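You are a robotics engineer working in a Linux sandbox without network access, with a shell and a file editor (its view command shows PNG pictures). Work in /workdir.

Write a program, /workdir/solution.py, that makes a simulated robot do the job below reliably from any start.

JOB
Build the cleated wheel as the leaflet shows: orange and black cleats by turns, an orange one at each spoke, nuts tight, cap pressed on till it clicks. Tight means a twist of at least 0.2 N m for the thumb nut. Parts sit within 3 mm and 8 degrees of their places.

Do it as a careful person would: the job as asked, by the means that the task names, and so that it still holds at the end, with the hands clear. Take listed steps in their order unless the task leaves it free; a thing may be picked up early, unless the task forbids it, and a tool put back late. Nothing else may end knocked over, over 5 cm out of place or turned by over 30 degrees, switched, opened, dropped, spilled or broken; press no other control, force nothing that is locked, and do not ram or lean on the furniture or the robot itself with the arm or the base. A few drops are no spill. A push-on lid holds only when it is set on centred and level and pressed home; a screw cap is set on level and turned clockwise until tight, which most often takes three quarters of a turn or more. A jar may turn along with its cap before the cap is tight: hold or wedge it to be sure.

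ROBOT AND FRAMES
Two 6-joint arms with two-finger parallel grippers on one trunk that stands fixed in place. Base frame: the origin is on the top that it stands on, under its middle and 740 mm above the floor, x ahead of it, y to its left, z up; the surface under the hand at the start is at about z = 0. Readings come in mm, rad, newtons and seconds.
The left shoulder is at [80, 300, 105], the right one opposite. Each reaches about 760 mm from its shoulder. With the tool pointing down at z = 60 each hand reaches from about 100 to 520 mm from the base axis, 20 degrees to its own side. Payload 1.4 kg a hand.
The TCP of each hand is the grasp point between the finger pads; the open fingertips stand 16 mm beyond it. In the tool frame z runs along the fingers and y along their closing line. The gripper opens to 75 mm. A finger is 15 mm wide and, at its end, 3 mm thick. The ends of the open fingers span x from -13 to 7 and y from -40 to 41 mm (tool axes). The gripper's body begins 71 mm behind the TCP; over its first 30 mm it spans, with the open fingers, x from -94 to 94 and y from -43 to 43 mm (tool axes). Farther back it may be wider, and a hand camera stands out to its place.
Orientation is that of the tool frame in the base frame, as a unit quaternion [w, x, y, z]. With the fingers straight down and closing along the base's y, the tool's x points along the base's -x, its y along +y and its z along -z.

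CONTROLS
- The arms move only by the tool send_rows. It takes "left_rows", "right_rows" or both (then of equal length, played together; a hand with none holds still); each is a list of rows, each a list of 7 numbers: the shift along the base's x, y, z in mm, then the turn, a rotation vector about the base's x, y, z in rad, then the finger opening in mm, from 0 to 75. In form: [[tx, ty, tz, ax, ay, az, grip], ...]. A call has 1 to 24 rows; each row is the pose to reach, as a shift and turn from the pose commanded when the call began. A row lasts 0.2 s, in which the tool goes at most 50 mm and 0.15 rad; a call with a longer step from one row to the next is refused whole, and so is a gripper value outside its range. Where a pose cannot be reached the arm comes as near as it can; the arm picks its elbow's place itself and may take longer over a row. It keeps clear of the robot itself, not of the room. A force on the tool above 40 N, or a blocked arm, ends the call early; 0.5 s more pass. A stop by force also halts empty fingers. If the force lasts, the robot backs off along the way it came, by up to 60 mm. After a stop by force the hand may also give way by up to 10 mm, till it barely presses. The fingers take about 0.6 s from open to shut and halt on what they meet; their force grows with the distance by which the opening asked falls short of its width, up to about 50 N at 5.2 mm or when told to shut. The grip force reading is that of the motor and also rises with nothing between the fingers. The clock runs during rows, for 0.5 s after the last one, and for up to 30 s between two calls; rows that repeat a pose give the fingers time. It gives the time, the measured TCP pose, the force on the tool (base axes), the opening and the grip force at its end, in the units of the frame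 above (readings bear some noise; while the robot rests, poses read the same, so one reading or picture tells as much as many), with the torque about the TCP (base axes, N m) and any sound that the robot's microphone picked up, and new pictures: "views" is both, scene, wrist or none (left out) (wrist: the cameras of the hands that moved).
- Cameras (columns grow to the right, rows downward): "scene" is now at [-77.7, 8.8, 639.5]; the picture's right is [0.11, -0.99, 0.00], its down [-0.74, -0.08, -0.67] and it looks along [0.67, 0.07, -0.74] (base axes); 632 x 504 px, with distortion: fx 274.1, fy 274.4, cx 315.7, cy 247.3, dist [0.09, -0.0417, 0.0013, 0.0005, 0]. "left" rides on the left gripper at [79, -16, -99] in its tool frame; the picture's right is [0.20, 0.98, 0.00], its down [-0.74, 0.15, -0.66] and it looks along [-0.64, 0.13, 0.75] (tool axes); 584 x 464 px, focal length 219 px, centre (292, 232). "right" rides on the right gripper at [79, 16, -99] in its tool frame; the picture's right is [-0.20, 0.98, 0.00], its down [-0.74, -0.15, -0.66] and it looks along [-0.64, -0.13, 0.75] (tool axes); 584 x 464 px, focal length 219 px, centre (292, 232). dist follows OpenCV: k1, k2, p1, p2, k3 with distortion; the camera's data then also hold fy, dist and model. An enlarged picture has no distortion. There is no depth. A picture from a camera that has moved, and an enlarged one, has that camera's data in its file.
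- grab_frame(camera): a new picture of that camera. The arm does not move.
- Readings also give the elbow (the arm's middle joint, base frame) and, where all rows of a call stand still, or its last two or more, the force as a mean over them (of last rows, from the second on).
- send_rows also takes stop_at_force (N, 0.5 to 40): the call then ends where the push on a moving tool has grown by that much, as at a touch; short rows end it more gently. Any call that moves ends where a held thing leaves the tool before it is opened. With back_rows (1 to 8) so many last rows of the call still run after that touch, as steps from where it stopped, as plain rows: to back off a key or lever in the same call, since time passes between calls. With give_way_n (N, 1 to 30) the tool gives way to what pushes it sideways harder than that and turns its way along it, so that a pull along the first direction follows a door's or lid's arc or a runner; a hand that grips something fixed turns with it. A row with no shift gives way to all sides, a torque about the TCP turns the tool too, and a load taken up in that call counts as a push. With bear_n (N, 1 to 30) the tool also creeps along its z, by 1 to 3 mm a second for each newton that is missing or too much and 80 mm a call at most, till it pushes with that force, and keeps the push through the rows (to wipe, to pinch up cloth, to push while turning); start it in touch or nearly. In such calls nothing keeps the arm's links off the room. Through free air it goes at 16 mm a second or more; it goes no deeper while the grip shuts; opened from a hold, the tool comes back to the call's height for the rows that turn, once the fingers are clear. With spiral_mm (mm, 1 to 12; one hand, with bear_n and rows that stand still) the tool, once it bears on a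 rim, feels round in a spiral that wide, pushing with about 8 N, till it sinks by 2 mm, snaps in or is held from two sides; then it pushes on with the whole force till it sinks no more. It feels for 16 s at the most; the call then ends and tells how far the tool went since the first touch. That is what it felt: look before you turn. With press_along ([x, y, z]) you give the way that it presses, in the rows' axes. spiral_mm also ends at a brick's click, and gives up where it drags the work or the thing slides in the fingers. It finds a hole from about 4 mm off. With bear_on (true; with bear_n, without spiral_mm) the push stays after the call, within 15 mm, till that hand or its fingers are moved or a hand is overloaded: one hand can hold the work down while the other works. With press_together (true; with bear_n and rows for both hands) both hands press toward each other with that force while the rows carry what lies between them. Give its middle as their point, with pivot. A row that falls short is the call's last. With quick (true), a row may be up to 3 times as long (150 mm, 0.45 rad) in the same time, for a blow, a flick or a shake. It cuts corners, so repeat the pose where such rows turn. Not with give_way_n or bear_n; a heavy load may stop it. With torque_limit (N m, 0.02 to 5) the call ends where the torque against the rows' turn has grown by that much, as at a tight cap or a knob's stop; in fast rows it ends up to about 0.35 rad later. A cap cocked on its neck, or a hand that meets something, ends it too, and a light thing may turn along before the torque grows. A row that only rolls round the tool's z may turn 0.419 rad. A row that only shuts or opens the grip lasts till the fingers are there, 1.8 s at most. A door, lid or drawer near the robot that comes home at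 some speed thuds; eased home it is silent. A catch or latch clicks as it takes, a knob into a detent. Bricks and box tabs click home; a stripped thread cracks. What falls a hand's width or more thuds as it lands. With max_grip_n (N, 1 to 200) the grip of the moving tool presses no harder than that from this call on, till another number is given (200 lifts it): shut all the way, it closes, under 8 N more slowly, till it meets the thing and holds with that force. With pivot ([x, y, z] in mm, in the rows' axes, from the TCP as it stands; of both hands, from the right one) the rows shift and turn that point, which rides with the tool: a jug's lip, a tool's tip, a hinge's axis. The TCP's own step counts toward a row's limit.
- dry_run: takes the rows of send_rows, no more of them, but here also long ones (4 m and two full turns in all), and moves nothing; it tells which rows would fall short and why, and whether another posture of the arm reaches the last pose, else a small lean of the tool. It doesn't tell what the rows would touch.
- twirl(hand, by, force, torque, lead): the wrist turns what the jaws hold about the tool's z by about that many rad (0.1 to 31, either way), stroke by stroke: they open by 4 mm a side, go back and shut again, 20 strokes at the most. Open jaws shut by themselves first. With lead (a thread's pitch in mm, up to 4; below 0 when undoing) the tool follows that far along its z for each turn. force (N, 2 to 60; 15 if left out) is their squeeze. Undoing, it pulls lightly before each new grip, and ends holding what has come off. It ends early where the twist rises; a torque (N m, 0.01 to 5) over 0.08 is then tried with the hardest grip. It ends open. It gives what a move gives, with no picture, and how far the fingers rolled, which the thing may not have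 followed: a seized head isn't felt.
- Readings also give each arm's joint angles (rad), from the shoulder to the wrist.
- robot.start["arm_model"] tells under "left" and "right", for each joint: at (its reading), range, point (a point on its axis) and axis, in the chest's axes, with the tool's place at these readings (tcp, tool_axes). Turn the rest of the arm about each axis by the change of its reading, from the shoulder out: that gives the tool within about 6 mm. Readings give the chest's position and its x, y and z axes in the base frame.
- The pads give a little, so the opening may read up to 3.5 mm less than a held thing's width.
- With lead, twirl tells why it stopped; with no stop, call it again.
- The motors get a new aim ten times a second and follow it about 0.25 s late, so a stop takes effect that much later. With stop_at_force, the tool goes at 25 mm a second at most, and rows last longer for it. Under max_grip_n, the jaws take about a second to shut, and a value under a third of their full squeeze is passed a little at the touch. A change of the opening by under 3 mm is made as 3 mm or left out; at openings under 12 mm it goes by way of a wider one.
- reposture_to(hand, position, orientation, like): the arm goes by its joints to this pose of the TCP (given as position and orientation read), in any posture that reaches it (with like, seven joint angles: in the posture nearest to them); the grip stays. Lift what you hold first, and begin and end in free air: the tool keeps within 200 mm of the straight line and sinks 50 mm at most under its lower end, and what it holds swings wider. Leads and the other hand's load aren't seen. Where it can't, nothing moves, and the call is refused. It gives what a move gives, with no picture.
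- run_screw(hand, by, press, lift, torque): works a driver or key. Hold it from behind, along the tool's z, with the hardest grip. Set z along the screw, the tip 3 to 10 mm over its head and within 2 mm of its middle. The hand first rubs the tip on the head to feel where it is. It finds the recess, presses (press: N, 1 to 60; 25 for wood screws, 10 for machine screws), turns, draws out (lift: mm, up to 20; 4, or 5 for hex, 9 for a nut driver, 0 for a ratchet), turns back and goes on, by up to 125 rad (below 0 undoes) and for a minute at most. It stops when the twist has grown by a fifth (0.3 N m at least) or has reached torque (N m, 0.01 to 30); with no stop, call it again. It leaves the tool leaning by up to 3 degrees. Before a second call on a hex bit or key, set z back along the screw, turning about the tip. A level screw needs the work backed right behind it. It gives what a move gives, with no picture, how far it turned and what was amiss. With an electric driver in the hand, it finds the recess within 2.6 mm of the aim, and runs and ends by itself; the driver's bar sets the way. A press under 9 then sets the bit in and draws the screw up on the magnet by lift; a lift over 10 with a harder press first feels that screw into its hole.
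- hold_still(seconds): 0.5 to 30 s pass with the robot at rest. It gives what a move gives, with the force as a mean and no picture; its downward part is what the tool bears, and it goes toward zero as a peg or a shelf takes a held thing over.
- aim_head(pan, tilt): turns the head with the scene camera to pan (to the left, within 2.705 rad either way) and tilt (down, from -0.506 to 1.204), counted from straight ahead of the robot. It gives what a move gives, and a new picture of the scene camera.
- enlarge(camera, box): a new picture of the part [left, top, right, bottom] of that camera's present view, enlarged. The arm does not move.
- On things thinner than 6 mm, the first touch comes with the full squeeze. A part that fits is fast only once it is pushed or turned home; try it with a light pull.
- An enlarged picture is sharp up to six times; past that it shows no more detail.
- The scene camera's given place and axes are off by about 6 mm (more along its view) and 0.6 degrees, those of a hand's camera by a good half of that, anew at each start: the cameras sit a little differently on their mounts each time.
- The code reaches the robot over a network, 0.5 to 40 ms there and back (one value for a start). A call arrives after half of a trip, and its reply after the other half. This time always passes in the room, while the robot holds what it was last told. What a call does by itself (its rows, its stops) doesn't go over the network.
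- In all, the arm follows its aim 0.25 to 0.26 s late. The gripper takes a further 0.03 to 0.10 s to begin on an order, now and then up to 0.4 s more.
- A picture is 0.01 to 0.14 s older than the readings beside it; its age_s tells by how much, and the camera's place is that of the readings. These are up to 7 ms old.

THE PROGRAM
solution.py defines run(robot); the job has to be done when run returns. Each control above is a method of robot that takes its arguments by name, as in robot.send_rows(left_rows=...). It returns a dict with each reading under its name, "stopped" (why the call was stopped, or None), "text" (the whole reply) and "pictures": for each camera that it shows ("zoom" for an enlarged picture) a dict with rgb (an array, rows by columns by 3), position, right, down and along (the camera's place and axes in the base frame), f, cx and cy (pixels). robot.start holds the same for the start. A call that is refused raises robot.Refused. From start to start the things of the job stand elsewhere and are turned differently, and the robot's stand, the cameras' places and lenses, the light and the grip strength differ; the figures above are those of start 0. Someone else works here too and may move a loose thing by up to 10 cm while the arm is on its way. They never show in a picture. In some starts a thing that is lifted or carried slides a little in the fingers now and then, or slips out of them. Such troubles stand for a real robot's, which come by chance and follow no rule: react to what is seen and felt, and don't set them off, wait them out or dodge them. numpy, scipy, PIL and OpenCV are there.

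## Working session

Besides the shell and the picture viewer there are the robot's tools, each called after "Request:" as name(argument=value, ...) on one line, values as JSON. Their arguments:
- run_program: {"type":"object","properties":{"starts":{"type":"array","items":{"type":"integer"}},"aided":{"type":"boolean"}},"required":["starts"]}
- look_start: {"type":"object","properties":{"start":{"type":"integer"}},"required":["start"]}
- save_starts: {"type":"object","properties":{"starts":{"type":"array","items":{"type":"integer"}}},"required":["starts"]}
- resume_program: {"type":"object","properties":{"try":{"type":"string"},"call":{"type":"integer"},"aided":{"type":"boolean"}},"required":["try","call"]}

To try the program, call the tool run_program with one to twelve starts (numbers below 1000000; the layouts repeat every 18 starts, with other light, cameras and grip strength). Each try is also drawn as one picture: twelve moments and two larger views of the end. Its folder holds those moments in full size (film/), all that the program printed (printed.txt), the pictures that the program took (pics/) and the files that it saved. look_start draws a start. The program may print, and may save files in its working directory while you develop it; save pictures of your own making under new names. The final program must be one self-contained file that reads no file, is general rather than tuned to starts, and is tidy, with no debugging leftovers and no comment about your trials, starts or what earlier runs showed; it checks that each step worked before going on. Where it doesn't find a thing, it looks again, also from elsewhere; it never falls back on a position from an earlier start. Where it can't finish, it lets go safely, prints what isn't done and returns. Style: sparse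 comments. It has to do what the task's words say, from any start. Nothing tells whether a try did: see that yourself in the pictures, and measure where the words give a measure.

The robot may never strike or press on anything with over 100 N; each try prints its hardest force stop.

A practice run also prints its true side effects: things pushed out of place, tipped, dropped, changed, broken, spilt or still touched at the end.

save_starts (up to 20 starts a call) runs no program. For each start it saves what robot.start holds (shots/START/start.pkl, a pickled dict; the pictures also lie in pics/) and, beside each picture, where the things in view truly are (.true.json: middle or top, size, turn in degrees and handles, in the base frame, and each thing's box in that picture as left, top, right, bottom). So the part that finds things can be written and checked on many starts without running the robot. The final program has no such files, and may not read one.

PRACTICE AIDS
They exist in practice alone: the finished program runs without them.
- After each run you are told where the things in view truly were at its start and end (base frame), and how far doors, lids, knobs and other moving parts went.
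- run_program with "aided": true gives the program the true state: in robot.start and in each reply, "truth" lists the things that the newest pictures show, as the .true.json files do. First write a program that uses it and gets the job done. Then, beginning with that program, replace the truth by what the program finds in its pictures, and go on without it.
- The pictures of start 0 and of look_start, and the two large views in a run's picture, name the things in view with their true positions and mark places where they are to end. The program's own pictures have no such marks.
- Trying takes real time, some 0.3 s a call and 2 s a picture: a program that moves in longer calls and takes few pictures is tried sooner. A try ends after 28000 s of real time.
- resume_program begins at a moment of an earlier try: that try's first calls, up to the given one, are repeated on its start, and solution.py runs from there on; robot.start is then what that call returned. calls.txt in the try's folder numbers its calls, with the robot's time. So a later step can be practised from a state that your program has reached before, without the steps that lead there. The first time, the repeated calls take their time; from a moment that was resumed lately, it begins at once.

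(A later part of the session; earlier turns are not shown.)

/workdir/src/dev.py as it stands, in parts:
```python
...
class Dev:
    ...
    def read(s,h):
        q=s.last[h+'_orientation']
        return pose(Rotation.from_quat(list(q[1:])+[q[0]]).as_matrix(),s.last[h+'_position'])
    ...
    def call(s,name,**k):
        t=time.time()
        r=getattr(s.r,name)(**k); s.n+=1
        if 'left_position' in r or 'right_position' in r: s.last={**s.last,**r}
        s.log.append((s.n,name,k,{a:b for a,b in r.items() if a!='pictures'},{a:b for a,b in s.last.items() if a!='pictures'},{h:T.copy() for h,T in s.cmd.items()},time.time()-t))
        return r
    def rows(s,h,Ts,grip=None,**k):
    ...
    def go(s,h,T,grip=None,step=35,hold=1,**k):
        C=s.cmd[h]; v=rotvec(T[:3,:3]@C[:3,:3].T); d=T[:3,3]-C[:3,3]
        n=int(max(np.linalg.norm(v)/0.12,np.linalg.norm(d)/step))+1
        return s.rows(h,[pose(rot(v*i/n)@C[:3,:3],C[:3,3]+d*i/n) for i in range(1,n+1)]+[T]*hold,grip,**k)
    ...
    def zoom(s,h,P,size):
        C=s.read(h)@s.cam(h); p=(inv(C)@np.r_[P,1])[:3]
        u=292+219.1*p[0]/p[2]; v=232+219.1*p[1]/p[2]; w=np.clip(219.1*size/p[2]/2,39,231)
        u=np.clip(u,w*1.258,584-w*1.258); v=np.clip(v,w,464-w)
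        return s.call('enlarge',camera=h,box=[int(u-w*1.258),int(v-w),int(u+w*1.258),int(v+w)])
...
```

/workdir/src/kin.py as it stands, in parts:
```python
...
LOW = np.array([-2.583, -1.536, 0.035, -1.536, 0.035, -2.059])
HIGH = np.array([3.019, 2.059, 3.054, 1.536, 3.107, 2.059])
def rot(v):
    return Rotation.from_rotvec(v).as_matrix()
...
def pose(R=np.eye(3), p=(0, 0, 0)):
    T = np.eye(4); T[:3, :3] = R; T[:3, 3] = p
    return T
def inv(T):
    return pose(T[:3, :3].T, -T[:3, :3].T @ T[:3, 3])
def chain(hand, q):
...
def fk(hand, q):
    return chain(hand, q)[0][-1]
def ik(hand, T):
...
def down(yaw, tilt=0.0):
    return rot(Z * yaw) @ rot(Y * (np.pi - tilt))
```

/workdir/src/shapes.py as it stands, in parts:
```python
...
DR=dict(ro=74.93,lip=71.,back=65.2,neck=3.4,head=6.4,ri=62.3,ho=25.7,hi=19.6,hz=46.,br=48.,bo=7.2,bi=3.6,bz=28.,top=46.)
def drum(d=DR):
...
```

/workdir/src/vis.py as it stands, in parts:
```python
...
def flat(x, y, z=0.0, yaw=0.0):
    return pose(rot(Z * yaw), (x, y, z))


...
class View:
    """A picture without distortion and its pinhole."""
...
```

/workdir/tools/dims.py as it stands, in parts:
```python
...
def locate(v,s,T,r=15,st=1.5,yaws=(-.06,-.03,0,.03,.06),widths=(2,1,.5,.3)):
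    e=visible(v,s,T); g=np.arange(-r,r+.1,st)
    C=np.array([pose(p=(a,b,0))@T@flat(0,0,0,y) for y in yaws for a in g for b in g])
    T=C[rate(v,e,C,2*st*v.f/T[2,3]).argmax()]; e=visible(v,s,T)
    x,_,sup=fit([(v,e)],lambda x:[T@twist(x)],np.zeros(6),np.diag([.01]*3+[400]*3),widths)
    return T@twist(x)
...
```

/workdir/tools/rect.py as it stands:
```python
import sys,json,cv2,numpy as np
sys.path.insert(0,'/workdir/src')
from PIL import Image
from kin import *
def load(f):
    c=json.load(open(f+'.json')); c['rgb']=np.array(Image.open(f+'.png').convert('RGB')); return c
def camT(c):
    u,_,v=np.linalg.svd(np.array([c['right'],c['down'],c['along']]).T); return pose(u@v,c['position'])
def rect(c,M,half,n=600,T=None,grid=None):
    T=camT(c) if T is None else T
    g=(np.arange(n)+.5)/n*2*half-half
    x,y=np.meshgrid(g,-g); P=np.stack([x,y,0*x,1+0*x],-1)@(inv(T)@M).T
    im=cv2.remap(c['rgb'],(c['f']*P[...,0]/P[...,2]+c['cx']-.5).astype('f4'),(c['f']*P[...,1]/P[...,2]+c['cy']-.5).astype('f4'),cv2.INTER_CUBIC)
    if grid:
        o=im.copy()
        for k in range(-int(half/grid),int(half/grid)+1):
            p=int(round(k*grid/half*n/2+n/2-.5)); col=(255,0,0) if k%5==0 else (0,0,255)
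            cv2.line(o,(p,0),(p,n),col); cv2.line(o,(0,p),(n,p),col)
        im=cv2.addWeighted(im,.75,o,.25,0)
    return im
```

```bash
cd /workdir; cat > solution.py <<'EOF'
import sys,os; sys.path.insert(0,'/workdir/src')
def run(robot):
    from dev import Dev,np,pose,down,ik,fk,rot,rotvec,time,X,Y,Z,LOW,HIGH,pickle
    D=Dev(robot); h='right'
    D.cmd[h]=fk(h,np.delete(robot.start['arm_model'][h]['at'],2))
    T=pose(down(1.0,0.2),(270,-130,160)); D.go(h,T)
    q=ik(h,T); out={}
    def rec(tag): out.setdefault(tag,[]).append((ik(h,D.cmd[h]),D.q(h),D.read(h),np.r_[D.last[h+'_contact_force'],D.last[h+'_moment']]))
    sg=np.array([1,1,-1,1,1,1])
    for k in [*range(0,40,2),*range(40,0,-2)]:
        D.rows(h,[fk(h,q+sg*k/1000)]); rec('ramp')
    rng=np.random.default_rng(0)
    for name,prof in (('w30',[30,15,5,0]),('w40s',[40,40,25,15,10,6,3,0]),('step',[30,30,0]),('dith',[25,-22,19,-16,14,-12,10,-8,6,-4,2,0])):
        for i in range(12):
            q1=q+rng.normal(size=6)*.002
            D.rows(h,[fk(h,q1-sg*k/1000) for k in prof]); rec(name)
    for i in range(8): D.call('hold_still',seconds=.5); rec('still')
    pickle.dump(out,open('fr.pkl','wb'))
    D.go(h,pose(down(1.0,0.0),(180,-200,120)),grip=0)
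    D.go(h,pose(down(1.0,0.0),(180,-200,30)))
    for z in (20,15,10,5,0,-5,-10,-20):
        D.go(h,pose(down(1.0,0.0),(180,-200,z)),hold=3); rec('press')
    for d,y in (((10,0),1),((0,10),1),((-10,0),1),((0,-10),1),((0,0),1.1),((0,0),.9)):
        D.go(h,pose(down(y,0.0),(180+d[0],-200+d[1],-20)),hold=3); rec('press')
    D.go(h,pose(down(1.0,0.0),(180,-200,30)));rec('press')
    r=D.go(h,pose(down(1.0,0.0),(180,-200,-20)),step=5,stop_at_force=5); rec('press'); print(r['stopped'])
    D.go(h,pose(down(1.0,0.0),(180,-200,30)));rec('press')
    pickle.dump(out,open('fr.pkl','wb'))
EOF
cat > tmp/fr.py <<'EOF'
import sys,glob,pickle; sys.path.insert(0,'tools')
from dims import *
np.set_printoptions(precision=1)
h='right'
def jac(h,q):
    F,A=chain(h,q); return np.vstack([np.array([np.cross(A[j],F[6][:3,3]-F[j][:3,3]) for j in range(6)]).T/1000,A.T])
for n,r in enumerate(sorted(glob.glob('runs/007*'))):
    o=pickle.load(open(r+'/fr.pkl','rb'))
    if n==0:
        print(np.array([1000*(a[1]-o['ramp'][0][1]) for a in o['ramp']]).T.round().astype(int))
    e=np.array([1000*(a[0]-a[1]) for a in o['ramp']]); print('half band',(e[12:21].mean(0)-e[32:].mean(0))/2,'mid',(e[12:21].mean(0)+e[32:].mean(0))/2)
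    for k in ('w30','w40s','step','dith','still'):
        e=np.array([1000*(a[0]-a[1]) for a in o[k][1:]]); p=np.array([fk(h,a[0])[:3,3]-a[2][:3,3] for a in o[k][1:]]); p2=np.array([fk(h,a[1])[:3,3]-a[2][:3,3] for a in o[k][1:]])
        print(k,e.mean(0),e.std(0),p.std(0).round(2).tolist(),p2.std(0).round(2).tolist())
    e=np.array([a[0]-a[1] for a in o['press'][:14]]); t=np.array([jac(h,a[1]).T@a[3] for a in o['press'][:14]]); print('K',-(e*t).sum(0)/(e*e).sum(0))
    if n==0:
        for a in o['press']: print(fk(h,a[0])[:3,3],a[2][:3,3],1000*(a[0]-a[1]),a[3][:3])
EOF
```

```text
(no output)
```

Request:
run_program(starts=[0,3])

```text
start 0: the program ran to its end; ended at 154 s after 116 calls; force stops 0; side effects: none; picture: runs/007_start0/film.png
truly, at the start (base frame, mm): wheel drum middle [252.0, 250.0, 23.0], turned -95.0 degrees; tall cleat middle [355.0, -171.0, 27.0], turned -82.0 degrees; low cleat middle [368.0, -270.0, 27.0], turned -82.0 degrees; tall cleat middle [361.0, -220.0, 27.0], turned -82.0 degrees; low cleat middle [374.0, -319.0, 27.0], turned -82.0 degrees; tall cleat middle [404.0, -164.0, 27.0], turned -82.0 degrees; low cleat middle [417.0, -263.0, 27.0], turned -82.0 degrees; tall cleat middle [411.0, -213.0, 27.0], turned -82.0 degrees; low cleat middle [424.0, -313.0, 27.0], turned -82.0 degrees; tall cleat middle [454.0, -157.0, 27.0], turned -82.0 degrees; low cleat middle [467.0, -256.0, 27.0], turned -82.0 degrees; tall cleat middle [460.0, -207.0, 27.0], turned -82.0 degrees; low cleat middle [474.0, -306.0, 27.0], turned -82.0 degrees; clamp plate middle [292.0, 446.0, 8.0], turned -114.0 degrees; flanged bearing middle [470.0, 240.0, 11.0], turned -83.0 degrees; thumb nut middle [261.0, -339.0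, 13.0], turned -65.0 degrees
truly, at the end (base frame, mm): wheel drum middle [252.0, 250.0, 23.0], turned -95.0 degrees; tall cleat middle [355.0, -171.0, 27.0], turned -82.0 degrees; low cleat middle [368.0, -270.0, 27.0], turned -82.0 degrees; tall cleat middle [361.0, -220.0, 27.0], turned -82.0 degrees; low cleat middle [374.0, -319.0, 27.0], turned -82.0 degrees; tall cleat middle [404.0, -164.0, 27.0], turned -82.0 degrees; low cleat middle [417.0, -263.0, 27.0], turned -82.0 degrees; tall cleat middle [411.0, -213.0, 27.0], turned -82.0 degrees; low cleat middle [424.0, -313.0, 27.0], turned -82.0 degrees; tall cleat middle [454.0, -157.0, 27.0], turned -82.0 degrees; low cleat middle [467.0, -256.0, 27.0], turned -82.0 degrees; tall cleat middle [460.0, -207.0, 27.0], turned -82.0 degrees; low cleat middle [474.0, -306.0, 27.0], turned -82.0 degrees; clamp plate middle [292.0, 446.0, 8.0], turned -114.0 degrees; flanged bearing middle [470.0, 240.0, 11.0], turned -83.0 degrees; thumb nut middle [261.0, -339.0, 13.0], turned -65.0 degrees
None

start 3: the program ran to its end; ended at 150 s after 116 calls; force stops 0; side effects: none; picture: runs/007_start3/film.png
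truly, at the start (base frame, mm): wheel drum middle [228.0, 226.0, 23.0], turned -44.0 degrees; tall cleat middle [331.0, -220.0, 27.0], turned -80.0 degrees; low cleat middle [348.0, -319.0, 27.0], turned -80.0 degrees; tall cleat middle [339.0, -270.0, 27.0], turned -80.0 degrees; low cleat middle [357.0, -368.0, 27.0], turned -80.0 degrees; tall cleat middle [380.0, -212.0, 27.0], turned -80.0 degrees; low cleat middle [397.0, -310.0, 27.0], turned -80.0 degrees; tall cleat middle [389.0, -261.0, 27.0], turned -80.0 degrees; low cleat middle [406.0, -360.0, 27.0], turned -80.0 degrees; tall cleat middle [429.0, -203.0, 27.0], turned -80.0 degrees; low cleat middle [447.0, -302.0, 27.0], turned -80.0 degrees; tall cleat middle [438.0, -252.0, 27.0], turned -80.0 degrees; low cleat middle [455.0, -351.0, 27.0], turned -80.0 degrees; clamp plate middle [377.0, 447.0, 8.0], turned -82.0 degrees; flanged bearing middle [425.0, 301.0, 11.0], turned -76.0 degrees; thumb nut middle [147.0, -456.0, 13.0], turned -104.0 degrees
truly, at the end (base frame, mm): wheel drum middle [228.0, 226.0, 23.0], turned -44.0 degrees; tall cleat middle [331.0, -220.0, 27.0], turned -80.0 degrees; low cleat middle [348.0, -319.0, 27.0], turned -80.0 degrees; tall cleat middle [339.0, -270.0, 27.0], turned -80.0 degrees; low cleat middle [357.0, -368.0, 27.0], turned -80.0 degrees; tall cleat middle [380.0, -212.0, 27.0], turned -80.0 degrees; low cleat middle [397.0, -310.0, 27.0], turned -80.0 degrees; tall cleat middle [389.0, -261.0, 27.0], turned -80.0 degrees; low cleat middle [406.0, -360.0, 27.0], turned -80.0 degrees; tall cleat middle [429.0, -203.0, 27.0], turned -80.0 degrees; low cleat middle [447.0, -302.0, 27.0], turned -80.0 degrees; tall cleat middle [438.0, -252.0, 27.0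], turned -80.0 degrees; low cleat middle [455.0, -351.0, 27.0], turned -80.0 degrees; clamp plate middle [377.0, 447.0, 8.0], turned -82.0 degrees; flanged bearing middle [425.0, 301.0, 11.0], turned -76.0 degrees; thumb nut middle [239.0, -374.0, 13.0], turned -62.0 degrees
None
```

```bash
cd /workdir; python3 tmp/fr.py
```

```text
[[  0   0   1   1   1   7   8   8  15  15  19  21  28  28  28  29  33  38  38  38  40  40  40  38  36  35  35  29  29  29  29  29  24  24  24  21  14  14  10   7]
 [  0   0   0   0   0   2   0   2   7   7   7   7  16  16  16  23  23  23  23  23  35  35  37  37  37  32  32  32  32  28  28  28  25  25  25  23  14  14  14   7]
 [  0   0   0  -2  -2  -2  -2  -2  -6  -6  -6  -7 -12 -12 -12 -23 -23 -23 -23 -23 -35 -35 -35 -35 -35 -33 -33 -32 -32 -25 -25 -25 -21 -21 -21 -21 -14 -14 -14  -4]
 [  0   0   0   2   2   2   2   2   4   6   6   6  11  11  11  20  20  20  20  20  35  32  32  30  30  26  26  26  26  20  20  20  13  13  13  13   7   7   7  -1]
 [  0   0   0  -1  -1   4   4   4   9  11  11  11  23  23  23  21  27  30  28  28  34  34  34  34  32  32  32  27  27  27  27  27  23  23  23  21  14  14  14   6]
 [  0   0   2   2   2   4   4   6   9  13  14  16  25  25  25  25  30  35  33  33  33  40  40  39  39  33  33  32  32  26  26  25  26  26  26  23  14  14  13   7]]
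half band [ 3.5  9.7 -9.3  6.7  7.   6.1] mid [-0.9  1.2 -4.8  1.3 -1.8 -1.9]
w30 [ 4.6  8.2 -8.6  4.9  4.8  7. ] [2.  2.4 4.2 2.8 1.9 2.9] [0.53, 0.29, 0.62] [0.24, 0.29, 0.26]
w40s [ 4.8  6.8 -7.8  5.   6.3  7.5] [2.4 3.9 4.6 3.8 2.3 2.5] [0.44, 0.38, 0.49] [0.24, 0.24, 0.15]
step [  2.   10.3 -12.4   6.9   1.6   3.3] [1.8 3.2 4.8 3.8 1.9 3.5] [0.43, 0.58, 0.65] [0.2, 0.17, 0.26]
dith [ 1.1 -1.2  0.3 -1.7 -0.7 -1.4] [1.5 2.3 2.4 2.9 1.6 2.1] [0.43, 0.52, 0.47] [0.24, 0.19, 0.16]
still [ 0.4 -4.2  2.4 -5.1  0.4  0.6] [0. 0. 0. 0. 0. 0.] [0.0, 0.0, 0.0] [0.0, 0.0, 0.0]
K [-4.1 -0.3  0.1 -0.1 -2.9  5.4]
[ 180. -200.   20.] [ 179.8 -198.7   50.7] [   0.4   54.3   91.2 -136.9    8.8    4.4] [ 1.6 -0.6  0.7]
[ 180. -200.   15.] [ 179.8 -198.7   50.7] [   2.4   64.1  105.4 -160.9    8.8    4.4] [-1.1  0.  -0.2]
[ 180. -200.   10.] [ 179.8 -198.7   50.7] [   2.4   74.6  119.2 -185.2    8.8    4.4] [ 1.1 -0.3  1.1]
[ 180. -200.    5.] [ 179.8 -198.7   50.7] [   2.4   85.7  132.7 -209.8    8.8    4.4] [1.  0.9 0.7]
[ 180. -200.    0.] [ 179.8 -198.7   50.7] [   2.4   97.5  145.9 -234.8    8.8    4.4] [ 0.3 -0.6 -0.9]
[ 180. -200.   -5.] [ 179.8 -198.7   50.7] [   2.4  109.9  158.7 -260.     8.8    4.4] [1.1 0.7 0.4]
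[ 180. -200.  -10.] [ 179.8 -198.7   50.7] [   2.4  122.9  171.2 -285.5    8.8    4.4] [ 0.  -0.8 -0.3]
[ 180. -200.  -20.] [ 179.8 -198.7   50.7] [   2.4  151.1  195.  -337.5    8.8    4.4] [ 0.5 -0.2  0.2]
[ 190. -200.  -20.] [ 185.2 -202.2   46.5] [  -0.1  148.8  170.5 -329.7    8.8   -1.1] [-0.7  0.  -0.8]
[ 180. -190.  -20.] [ 177.  -192.6   46.5] [   5.6  147.5  171.7 -326.6   10.8    9.6] [-0.1 -0.6 -0.8]
[ 170. -200.  -20.] [ 176.7 -192.8   47. ] [   6.4   96.5  220.3 -319.2   10.8    8.4] [0.3 0.8 0.6]
[ 180. -210.  -20.] [ 186.  -202.2   46.4] [  -0.4   98.   218.  -317.4    8.8   -2.4] [-0.1  0.8 -0.5]
[ 180. -200.  -20.] [ 183.9 -197.1   44.9] [   7.7  112.1  198.3 -313.9    3.8   -3.3] [ 0.   0.4 -0.4]
[ 180. -200.  -20.] [ 182.7 -195.3   44.3] [ -10.3  108.6  196.9 -312.    -0.2    1.7] [-0.1 -1.  -0.4]
[ 180. -200.   30.] [ 182.3 -195.3   92.7] [  -8.6   36.3  227.9 -272.7   -0.2  -15.6] [0.2 0.  0.1]
[ 180. -200.  -20.] [ 185.7 -193.4   47.7] [  -4.6  109.1  213.  -316.5   -0.2   -8.6] [-0.1  1.  -0.1]
[ 180. -200.   30.] [ 183.  -196.9   90.8] [  -1.6   36.3  220.9 -265.7   -0.2   -2.6] [ 0.5 -0.3 -0.9]
half band [ 4.5  8.9 -7.2  4.9  7.6  6.3] mid [ 1.5 -1.  -1.3 -1.1  2.5  2. ]
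w30 [ 4.8  8.4 -9.9  5.5  6.   5.8] [2.3 3.  3.8 2.8 1.9 2.7] [0.28, 0.46, 0.4] [0.25, 0.23, 0.23]
w40s [ 4.8  7.3 -8.6  6.6  6.7  5.2] [2.3 2.9 2.7 2.1 2.3 2. ] [0.34, 0.42, 0.39] [0.13, 0.17, 0.18]
step [ 4.3  9.1 -9.6  4.8  3.4  3.4] [1.4 3.3 3.7 3.4 2.8 1.9] [0.47, 0.37, 0.37] [0.15, 0.16, 0.25]
dith [-0.6 -0.4 -0.8  0.1 -0.7 -0.9] [1.1 1.7 2.1 1.8 1.1 2.4] [0.4, 0.44, 0.26] [0.26, 0.25, 0.16]
still [-3.6 -0.2 -2.6  1.9  0.4 -4.4] [0. 0. 0. 0. 0. 0.] [0.0, 0.0, 0.0] [0.0, 0.0, 0.0]
K [-2.3  0.1  0.2  0.1 -6.8 -0. ]
```

```bash
cd /workdir; python3 - <<'EOF'
s=open('src/dev.py').read()
s=s.replace("        s.log.append(","""        x=[l for l in r['text'].split('\\n') if not l.startswith(('left_','right_','time_s','chest','head pan')) and 'joints allow' not in l and 'of its own' not in l]
        if x: print(s.n,x)
        s.log.append(""")
open('src/dev.py','w').write(s)
EOF
cat > solution.py <<'EOF'
import sys,os; sys.path.insert(0,'/workdir/src')
def run(robot):
    from dev import Dev,np,pose,down,ik,fk,rot,rotvec,time,X,Y,Z,LOW,HIGH,pickle
    D=Dev(robot); h='left'
    D.cmd[h]=fk(h,np.delete(robot.start['arm_model'][h]['at'],2))
    T=pose(down(-.3,0.2),(310,235,110)); D.go(h,T)
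    q=ik(h,T); out={}
    def rec(tag,z=True):
        if z: D.zoom(h,(252,250,30),170)
        out.setdefault(tag,[]).append((ik(h,D.cmd[h]),D.q(h),D.read(h),np.r_[D.last[h+'_contact_force'],D.last[h+'_moment']]))
    sg=np.array([1,1,-1,1,1,1])
    for k in range(0,40,2):
        D.rows(h,[fk(h,q+sg*k/1000)]); rec('ramp')
    q=q+sg*.038
    for k in range(20):
        D.rows(h,[fk(h,q+np.array([1,1,-1,-.3,-1,-1])*(15+k*.7)/1000)]); rec('ramp2')
    rng=np.random.default_rng(0)
    for name,prof in (('w30',[30,15,5,0]),('dith',[25,-22,19,-16,14,-12,10,-8,6,-4,2,0])):
        for i in range(12):
            q1=q+rng.normal(size=6)*.002
            D.rows(h,[fk(h,q1-np.array([1,1,1,1,-1,1])*k/1000) for k in prof]); rec(name)
    D.go(h,pose(down(-.3,0.0),(330,300,120)),grip=0)
    D.go(h,pose(down(0,0.0),(390,320,100)),grip=0)
    for z in (30,20,15,10,5,0,-5,-10,-20):
        D.go(h,pose(down(0,0.0),(390,320,z)),hold=3); rec('press',0)
    for d,y in (((10,0),0),((0,10),0),((-10,0),0),((0,-10),0),((0,0),.1),((0,0),-.1)):
        D.go(h,pose(down(y,0.0),(390+d[0],320+d[1],-20)),hold=3); rec('press',0)
    D.go(h,pose(down(0,0.0),(390,320,40)));rec('press',0)
    r=D.go(h,pose(down(0,0.0),(390,320,-20)),step=5,stop_at_force=5); rec('press',0)
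    D.go(h,pose(down(0,0.0),(390,320,20)));rec('press',0)
    h='right'
    D.go(h,pose(down(1.0,0.0),(180,-200,120)),grip=0)
    D.call('dry_run',right_rows=[[0,0,-100,0,0,0,0]])
    D.go(h,pose(down(1.0,0.0),(180,-200,30)))
    pickle.dump(out,open('fr.pkl','wb'))
EOF
cat > tmp/fr.py <<'EOF'
import sys,glob,pickle; sys.path.insert(0,'tools')
from dims import *
np.set_printoptions(precision=1)
h='left'
MO={'right':pose(rot(np.array([-514.3,-633.1,1689.5])/1000),(79.9,17.1,-99.05)),'left':pose(rot(np.array([-599,-488.3,1303.3])/1000),(78.05,-16.65,-99.9))}
DR.update(lip=70.7,back=65.4,neck=3.43,head=6.38,ri=61.85,ho=26,hi=19.45,hz=45.7,bo=8,bi=3.4,bz=27.7); S=drum(); W=flat(252,250,0,np.radians(-95))
def jac(h,q):
    F,A=chain(h,q); return np.vstack([np.array([np.cross(A[j],F[6][:3,3]-F[j][:3,3]) for j in range(6)]).T/1000,A.T])
r='runs/008_start0'
o=pickle.load(open(r+'/fr.pkl','rb')); fs=iter(sorted(glob.glob(r+'/pics/*zoom.png')))
for k in ('ramp','ramp2','w30','dith'):
    tr=[];cm=[]
    for a in o[k]:
        v=View(load(next(fs)[:-4])); T=locate(v,S,inv(v.given)@W,widths=(3,2,1,.5,.3,.3)); tr.append(W@inv(T)@inv(MO[h])); cm.append(v.given@inv(MO[h]))
    Q={'cmd':[a[0] for a in o[k]],'read':[a[1] for a in o[k]],'cam':[ik(h,T) for T in cm],'true':[ik(h,T) for T in tr]}
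    P={'cmd':[fk(h,a[0]) for a in o[k]],'read':[a[2] for a in o[k]],'cam':cm,'true':tr}
    Q={n:1000*np.array(v) for n,v in Q.items()}; P={n:np.array(v)[:,:3,3] for n,v in P.items()}
    print(k)
    if 'ramp' in k:
        for j in (0,1,3):
            for n in Q: print(j,n.ljust(4),(Q[n]-Q[n][0])[:,j].round().astype(int))
        for j in range(3):
            for n in P: print('xyz'[j],n.ljust(4),(P[n]-P[n][0])[:,j])
    for n in ('cmd','read','cam'): print(n,'-true',(Q[n]-Q['true']).std(0),(P[n]-P['true']).std(0).round(2).tolist())
e=np.array([a[0]-a[1] for a in o['press'][:15]]); t=np.array([jac(h,a[1]).T@a[3] for a in o['press'][:15]]); print('K',-(e*t).sum(0)/(e*e).sum(0))
for a in o['press']: print(fk(h,a[0])[:3,3],a[2][:3,3],1000*(a[0]-a[1]),a[3][:3])
EOF
```

```text
(no output)
```

Request:
run_program(starts=[0])

```text
start 0: the program ran to its end; ended at 118 s after 152 calls; force stops 0; side effects: none; picture: runs/008_start0/film.png
truly, at the start (base frame, mm): wheel drum middle [252.0, 250.0, 23.0], turned -95.0 degrees; tall cleat middle [355.0, -171.0, 27.0], turned -82.0 degrees; low cleat middle [368.0, -270.0, 27.0], turned -82.0 degrees; tall cleat middle [361.0, -220.0, 27.0], turned -82.0 degrees; low cleat middle [374.0, -319.0, 27.0], turned -82.0 degrees; tall cleat middle [404.0, -164.0, 27.0], turned -82.0 degrees; low cleat middle [417.0, -263.0, 27.0], turned -82.0 degrees; tall cleat middle [411.0, -213.0, 27.0], turned -82.0 degrees; low cleat middle [424.0, -313.0, 27.0], turned -82.0 degrees; tall cleat middle [454.0, -157.0, 27.0], turned -82.0 degrees; low cleat middle [467.0, -256.0, 27.0], turned -82.0 degrees; tall cleat middle [460.0, -207.0, 27.0], turned -82.0 degrees; low cleat middle [474.0, -306.0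, 27.0], turned -82.0 degrees; clamp plate middle [292.0, 446.0, 8.0], turned -114.0 degrees; flanged bearing middle [470.0, 240.0, 11.0], turned -83.0 degrees; thumb nut middle [261.0, -339.0, 13.0], turned -65.0 degrees
truly, at the end (base frame, mm): wheel drum middle [252.0, 250.0, 23.0], turned -95.0 degrees; tall cleat middle [355.0, -171.0, 27.0], turned -82.0 degrees; low cleat middle [368.0, -270.0, 27.0], turned -82.0 degrees; tall cleat middle [361.0, -220.0, 27.0], turned -82.0 degrees; low cleat middle [374.0, -319.0, 27.0], turned -82.0 degrees; tall cleat middle [404.0, -164.0, 27.0], turned -82.0 degrees; low cleat middle [417.0, -263.0, 27.0], turned -82.0 degrees; tall cleat middle [411.0, -213.0, 27.0], turned -82.0 degrees; low cleat middle [424.0, -313.0, 27.0], turned -82.0 degrees; tall cleat middle [454.0, -157.0, 27.0], turned -82.0 degrees; low cleat middle [467.0, -256.0, 27.0], turned -82.0 degrees; tall cleat middle [460.0, -207.0, 27.0], turned -82.0 degrees; low cleat middle [474.0, -306.0, 27.0], turned -82.0 degrees; clamp plate middle [292.0, 446.0, 8.0], turned -114.0 degrees; flanged bearing middle [470.0, 240.0, 11.0], turned -83.0 degrees; thumb nut middle [261.0, -339.0, 13.0], turned -65.0 degrees
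148 ["stopped in row 9 (left hand): the force on the tool changed by as much as was asked; the commanded pose now lies on the row's line, as far along as the tool got"]
STOP time_s: 113.3
left_position: [390.1, 316.9, 16.0]
left_orientation: [0.003, 0.003, 1.0, -0.001]
left_contact_force: [0.1, -0.5, -0.2]
left_moment: [0.04, 0.0, 0.02]
left_opening: 0.0
left_grip_force: 38.2
left_joint angles: [-0.045, 0.456, 0.0, 1.702, 0.979, 1.569, -0.051]
left_elbow: [196.0, 305.8, 342.3]
right_position: [396.9, -295.7, 120.3]
right_orientation: [-0.016, 0.001, 1.0, 0.004]
right_contact_force: [-0.5, 0.3, -0.2]
right_moment: [0.0, 0.0, -0.02]
right_opening: 75.1
right_grip_force: 0.1
right_joint angles: [0.009, 0.459, 0.0, 1.283, 1.431, 1.564, 0.01]
right_elbow: [197.2, -299.0, 341.8]
left joints allow a turn about the tool's z of: [2.094, -2.094]
chest position: [0.2, 0.1, 105.2]
chest axes: [[1.0, 0.0, 0.0], [0.0, 1.0, 0.0], [0.0, 0.0, 1.0]]
head pan, tilt: [0.106, 0.838]
stopped in row 9 (left hand): the force on the tool changed by as much as was asked; the commanded pose now lies on the row's line, as far along as the tool got
151 ["right hand would fall short: row 1 (row 1: the arm would meet the robot's body; short by 23.0 mm and 0.0 rad; no clear posture reaches the last pose from here; it does with the tool turned by [-0.262, -0.052, 0.0] rad about the base axes)"]
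152 ["right hand out of reach, approached as far as the arm can: row 3 (row 3: the arm would meet the robot's body; short by 17.0 mm and 0.0 rad)"]
```

```bash
cd /workdir; python3 tmp/fr.py
```

```text
ramp
0 cmd  [ 0  2  4  6  8 10 12 14 16 18 20 22 24 26 28 30 32 34 36 38]
0 read [ 0  0  0  2  4  6 11 11 11 14 14 14 14 23 25 25 26 26 28 35]
0 cam  [ 0  0  0  2  4  5 10 10 10 13 13 13 13 23 24 24 27 27 28 35]
0 true [ 0  0  0  1  3  6 10 10 10 13 14 14 14 23 24 24 27 27 28 35]
1 cmd  [ 0  2  4  6  8 10 12 14 16 18 20 22 24 26 28 30 32 34 36 38]
1 read [ 0  0  0  0  0  0  0  0  5  5  5  5  5 11 19 19 19 19 21 33]
1 cam  [ 0  0  0  0  1  0  0  0  5  5  5  5  5  9 19 19 20 20 20 33]
1 true [ 0  0  0  0  0  0  0  0  5  5  5  5  5  9 20 20 19 19 20 33]
3 cmd  [ 0  2  4  6  8 10 12 14 16 18 20 22 24 26 28 30 32 34 36 38]
3 read [ 0  0  0  0  0  0  0  0  7  7  7  7  7  7 15 15 17 17 17 29]
3 cam  [ 0  0  0  1  1  0  2  2  8  9  9  9  9  8 16 16 18 18 18 29]
3 true [ 0  0  0  1  1  1  1  1  7  8  8  8  8  8 17 17 18 18 18 30]
x cmd  [ 0.  -0.  -0.1 -0.1 -0.1 -0.2 -0.2 -0.2 -0.3 -0.3 -0.3 -0.4 -0.4 -0.4 -0.5 -0.5 -0.5 -0.6 -0.6 -0.6]
x read [ 0.   0.   0.  -0.1 -0.3 -0.6 -0.8 -0.8 -1.7 -1.6 -1.6 -1.6 -1.6 -1.5 -1.1 -1.1 -1.6 -1.6 -1.5 -1.1]
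x cam  [ 0.   0.1  0.1 -0.3 -0.4 -0.6 -0.7 -0.7 -1.6 -1.5 -1.5 -1.5 -1.5 -1.7 -1.1 -1.1 -1.5 -1.5 -1.4 -1.2]
x true [ 0.   0.   0.  -0.1 -0.3 -0.4 -0.6 -0.6 -1.6 -1.4 -1.5 -1.5 -1.5 -1.4 -0.9 -0.9 -1.3 -1.3 -1.3 -0.7]
y cmd  [ 0.  -0.3 -0.5 -0.8 -1.1 -1.4 -1.6 -1.9 -2.2 -2.5 -2.7 -3.  -3.3 -3.6 -3.8 -4.1 -4.4 -4.6 -4.9 -5.2]
y read [ 0.   0.   0.   0.3 -0.3 -0.9 -1.4 -1.4 -1.2 -1.6 -1.6 -1.6 -1.6 -2.2 -2.6 -2.6 -3.3 -3.3 -3.7 -4.3]
y cam  [ 0.   0.  -0.   0.2 -0.4 -0.8 -1.4 -1.4 -1.1 -1.4 -1.4 -1.4 -1.4 -2.  -2.6 -2.6 -3.3 -3.3 -3.7 -4.4]
y true [ 0.   0.   0.   0.4 -0.2 -0.8 -1.3 -1.3 -1.1 -1.4 -1.4 -1.4 -1.4 -2.1 -2.6 -2.6 -3.2 -3.2 -3.6 -4.2]
z cmd  [0.  0.  0.1 0.1 0.1 0.1 0.2 0.2 0.2 0.3 0.3 0.3 0.4 0.4 0.4 0.5 0.5 0.5 0.5 0.6]
z read [ 0.   0.   0.  -0.2 -0.2 -0.1  0.1  0.1 -0.7 -0.3 -0.3 -0.3 -0.3 -1.3 -1.1 -1.1 -1.  -1.  -1.  -0.5]
z cam  [ 0.  -0.  -0.  -0.1 -0.1 -0.3  0.   0.  -0.6 -0.2 -0.2 -0.2 -0.2 -1.4 -1.2 -1.2 -1.  -1.  -1.  -1. ]
z true [ 0.   0.  -0.   0.   0.   0.   0.   0.  -0.5 -0.1 -0.1 -0.1 -0.1 -0.9 -0.7 -0.7 -0.6 -0.6 -0.5 -0.2]
cmd -true [2.4 5.3 6.2 4.9 3.1 4.6] [0.44, 0.49, 0.44]
read -true [0.5 0.7 0.5 0.6 0.5 0.8] [0.1, 0.07, 0.17]
cam -true [0.3 0.3 0.8 0.6 0.1 0.4] [0.13, 0.07, 0.23]
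ramp2
0 cmd  [ 0  1  1  2  3  3  4  5  6  6  7  8  8  9 10 10 11 12 13 13]
0 read [ 0  0  2  2  6  7  7  7  7  7  7  7  7  7  9 11 11 13 14 14]
0 cam  [ 0  1  1  1  5  6  6  6  7  8  8  6  7  7  8 11 10 12 13 13]
0 true [ 0  1  1  1  6  7  7  7  7  7  7  7  7  7  9 10 10 12 13 14]
1 cmd  [ 0  1  1  2  3  3  4  5  6  6  7  8  8  9 10 11 11 12 13 13]
1 read [ 0  1  1  1  3  3  3  3  3  5  5  7  7  7  7  7  8  8 10 12]
1 cam  [ 0  2  2  2  3  3  3  3  5  6  6  8  7  8  8  8 11 10 12 13]
1 true [ 0  2  2  2  4  4  4  4  5  6  6  8  8  8  8  8 10  9 11 12]
3 cmd  [ 0  0  0 -1 -1 -1 -1 -1 -2 -2 -2 -2 -3 -3 -3 -3 -3 -4 -4 -4]
3 read [ 0  0  0  0  0 -3 -3 -3 -3 -3 -3 -3 -3 -3 -3 -3 -3 -3 -3 -3]
3 cam  [ 0  0  0  0 -1 -4 -4 -4 -3 -3 -3 -4 -4 -4 -4 -4 -4 -4 -4 -4]
3 true [ 0  0  0  0  0 -3 -3 -3 -3 -3 -3 -3 -4 -4 -4 -4 -4 -4 -4 -4]
x cmd  [0.  0.1 0.3 0.4 0.6 0.7 0.9 1.  1.2 1.3 1.4 1.6 1.7 1.9 2.  2.1 2.3 2.4 2.6 2.7]
x read [ 0.   0.  -0.1 -0.1 -0.6  0.   0.   0.   0.3  0.6  0.6  1.6  1.7  1.6  1.6  1.5  2.   1.9  2.2  2.4]
x cam  [ 0.  -0.1 -0.1 -0.1 -0.4  0.2  0.2  0.2  0.4  0.9  0.9  2.   1.8  1.8  1.7  1.6  2.5  2.3  2.2  2.7]
x true [ 0.  -0.  -0.1 -0.1 -0.4  0.1  0.1  0.1  0.4  1.   1.   1.8  1.8  1.8  1.7  1.6  2.3  2.1  2.1  2.5]
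y cmd  [ 0.  -0.3 -0.7 -1.  -1.3 -1.7 -2.  -2.3 -2.7 -3.  -3.3 -3.6 -4.  -4.3 -4.6 -5.  -5.3 -5.7 -6.  -6.3]
y read [ 0.  -0.1 -0.2 -0.2 -1.5 -2.1 -2.  -2.  -2.6 -2.9 -2.8 -3.4 -3.6 -3.8 -4.1 -4.5 -4.8 -5.2 -5.8 -6.5]
y cam  [ 0.  -0.2 -0.3 -0.3 -1.3 -1.8 -1.8 -1.8 -2.7 -3.1 -3.1 -2.9 -3.5 -3.6 -4.  -4.6 -4.8 -5.2 -5.6 -6.4]
y true [ 0.  -0.2 -0.3 -0.3 -1.5 -2.  -2.  -2.  -2.7 -2.9 -2.9 -3.2 -3.7 -3.7 -4.1 -4.5 -4.7 -5.1 -5.5 -6.3]
z cmd  [ 0.  0.  0.  0.  0.  0.  0.  0.  0.  0.  0.  0. -0. -0. -0. -0. -0. -0. -0. -0.]
z read [ 0.  -0.5 -0.5 -0.5 -0.9 -1.  -1.  -1.  -0.9 -0.2 -0.2  0.   0.1  0.1  0.1  0.1  0.4  0.4  0.   0.2]
z cam  [ 0.  -0.6 -0.6 -0.6 -1.  -1.  -1.  -1.  -0.8 -0.6 -0.6 -0.3 -0.1 -0.2 -0.2 -0.2 -0.1 -0.1 -0.3  0.1]
z true [ 0.  -0.6 -0.5 -0.5 -0.9 -1.  -1.  -1.  -0.8 -0.5 -0.5 -0.2 -0.1 -0.1 -0.2 -0.3  0.1  0.1 -0.2  0.1]
cmd -true [1.6 1.1 1.4 0.8 1.7 2.9] [0.32, 0.29, 0.36]
read -true [0.5 0.5 0.8 0.4 0.5 0.7] [0.12, 0.1, 0.15]
cam -true [0.5 0.6 0.5 0.3 0.4 0.6] [0.1, 0.13, 0.06]
w30
cmd -true [1.7 2.9 4.6 2.9 1.4 1.9] [0.86, 0.37, 0.76]
read -true [1.  0.6 0.6 0.7 0.7 0.6] [0.13, 0.19, 0.08]
cam -true [0.7 0.5 0.5 0.5 0.4 0.4] [0.12, 0.18, 0.13]
dith
cmd -true [2.4 2.6 2.9 2.8 1.3 1.8] [0.77, 0.66, 0.67]
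read -true [2.  0.7 0.5 0.6 0.8 0.7] [0.1, 0.39, 0.05]
cam -true [1.7 0.7 0.6 0.3 0.4 0.5] [0.19, 0.39, 0.06]
K [36.2 80.1 81.9  8.2 12.1  4.1]
[390. 320.  30.] [391.5 319.8  31.3] [-2.4  7.  -2.5  8.1 -2.2  5.6] [-0.1  0.6  0.5]
[390. 320.  20.] [391.3 319.8  22.1] [-2.4  5.7  0.8  2.1 -2.2  4.6] [ 0.7 -0.7  0. ]
[390. 320.  15.] [392.3 319.8  18.1] [-2.4  5.1  7.4 -1.9 -2.2  4.6] [-0.1  0.   1.4]
[390. 320.  10.] [392.6 319.7  15.1] [-2.4  6.7 13.5 -9.7 -2.2  4.6] [-0.2 -0.1  4.1]
[390. 320.   5.] [392.7 319.7  14.9] [ -2.4  13.7  24.3 -27.4  -2.2   4.6] [-0.3 -0.3  5.2]
[390. 320.   0.] [392.7 319.7  14.6] [ -2.4  21.   32.7 -43.1  -2.2   4.6] [ 0.6 -1.   9.4]
[390. 320.  -5.] [392.7 319.7  14.6] [ -2.4  28.6  40.7 -57.7  -2.2   4.6] [ 0.7 -0.8 10.9]
[390. 320. -10.] [392.5 319.9  14.2] [ -2.4  43.4  40.3 -64.2  -2.2   4.6] [ 2.8 -1.3 14.5]
[390. 320. -20.] [392.8 320.   13.7] [ -2.4  62.1  54.4 -93.9  -2.2   4.6] [ 1.1 -0.1 19.1]
[400. 320. -20.] [393.3 319.5  13.5] [  -3.    75.    26.3 -101.8   -2.2    4. ] [-2.3 -0.1 16. ]
[390. 330. -20.] [392.6 321.3  13.8] [-17.   71.3  41.8 -85.6  13.8 -14. ] [ 0.4 -2.3 19.6]
[380. 320. -20.] [391.7 318.8  14. ] [ -0.9  72.5  50.8 -56.8  10.8   4.1] [ 1.6 -0.5 20.1]
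[390. 310. -20.] [392.2 316.8  13.4] [ 10.3  77.7  32.5 -70.7 -17.2  15.3] [-0.2  0.6 17.4]
[390. 320. -20.] [392.4 320.1  13.7] [ -7.2  76.2  35.2 -75.8 -12.2  13.8] [-0.2  0.  18.5]
[390. 320. -20.] [392.3 318.6  13.8] [  0.3  74.6  37.7 -76.7   6.8 -14.7] [-0.3 -1.9 17.2]
[390. 320.  40.] [386.6 316.6  37.2] [ -9.4  -2.5 -11.4   0.5  -0.2  -2.4] [-1.3 -0.2 -2.4]
[390. 320. -20.] [390.1 316.9  16. ] [  -8.4   58.1   66.4 -119.9    1.8   -2.4] [ 0.1 -0.5 -0.2]
[390. 320.  20.] [390.4 317.8  51.8] [  -6.4   28.7   87.8 -120.9    1.8   -1.4] [-1.2 -0.1 -1.1]
```

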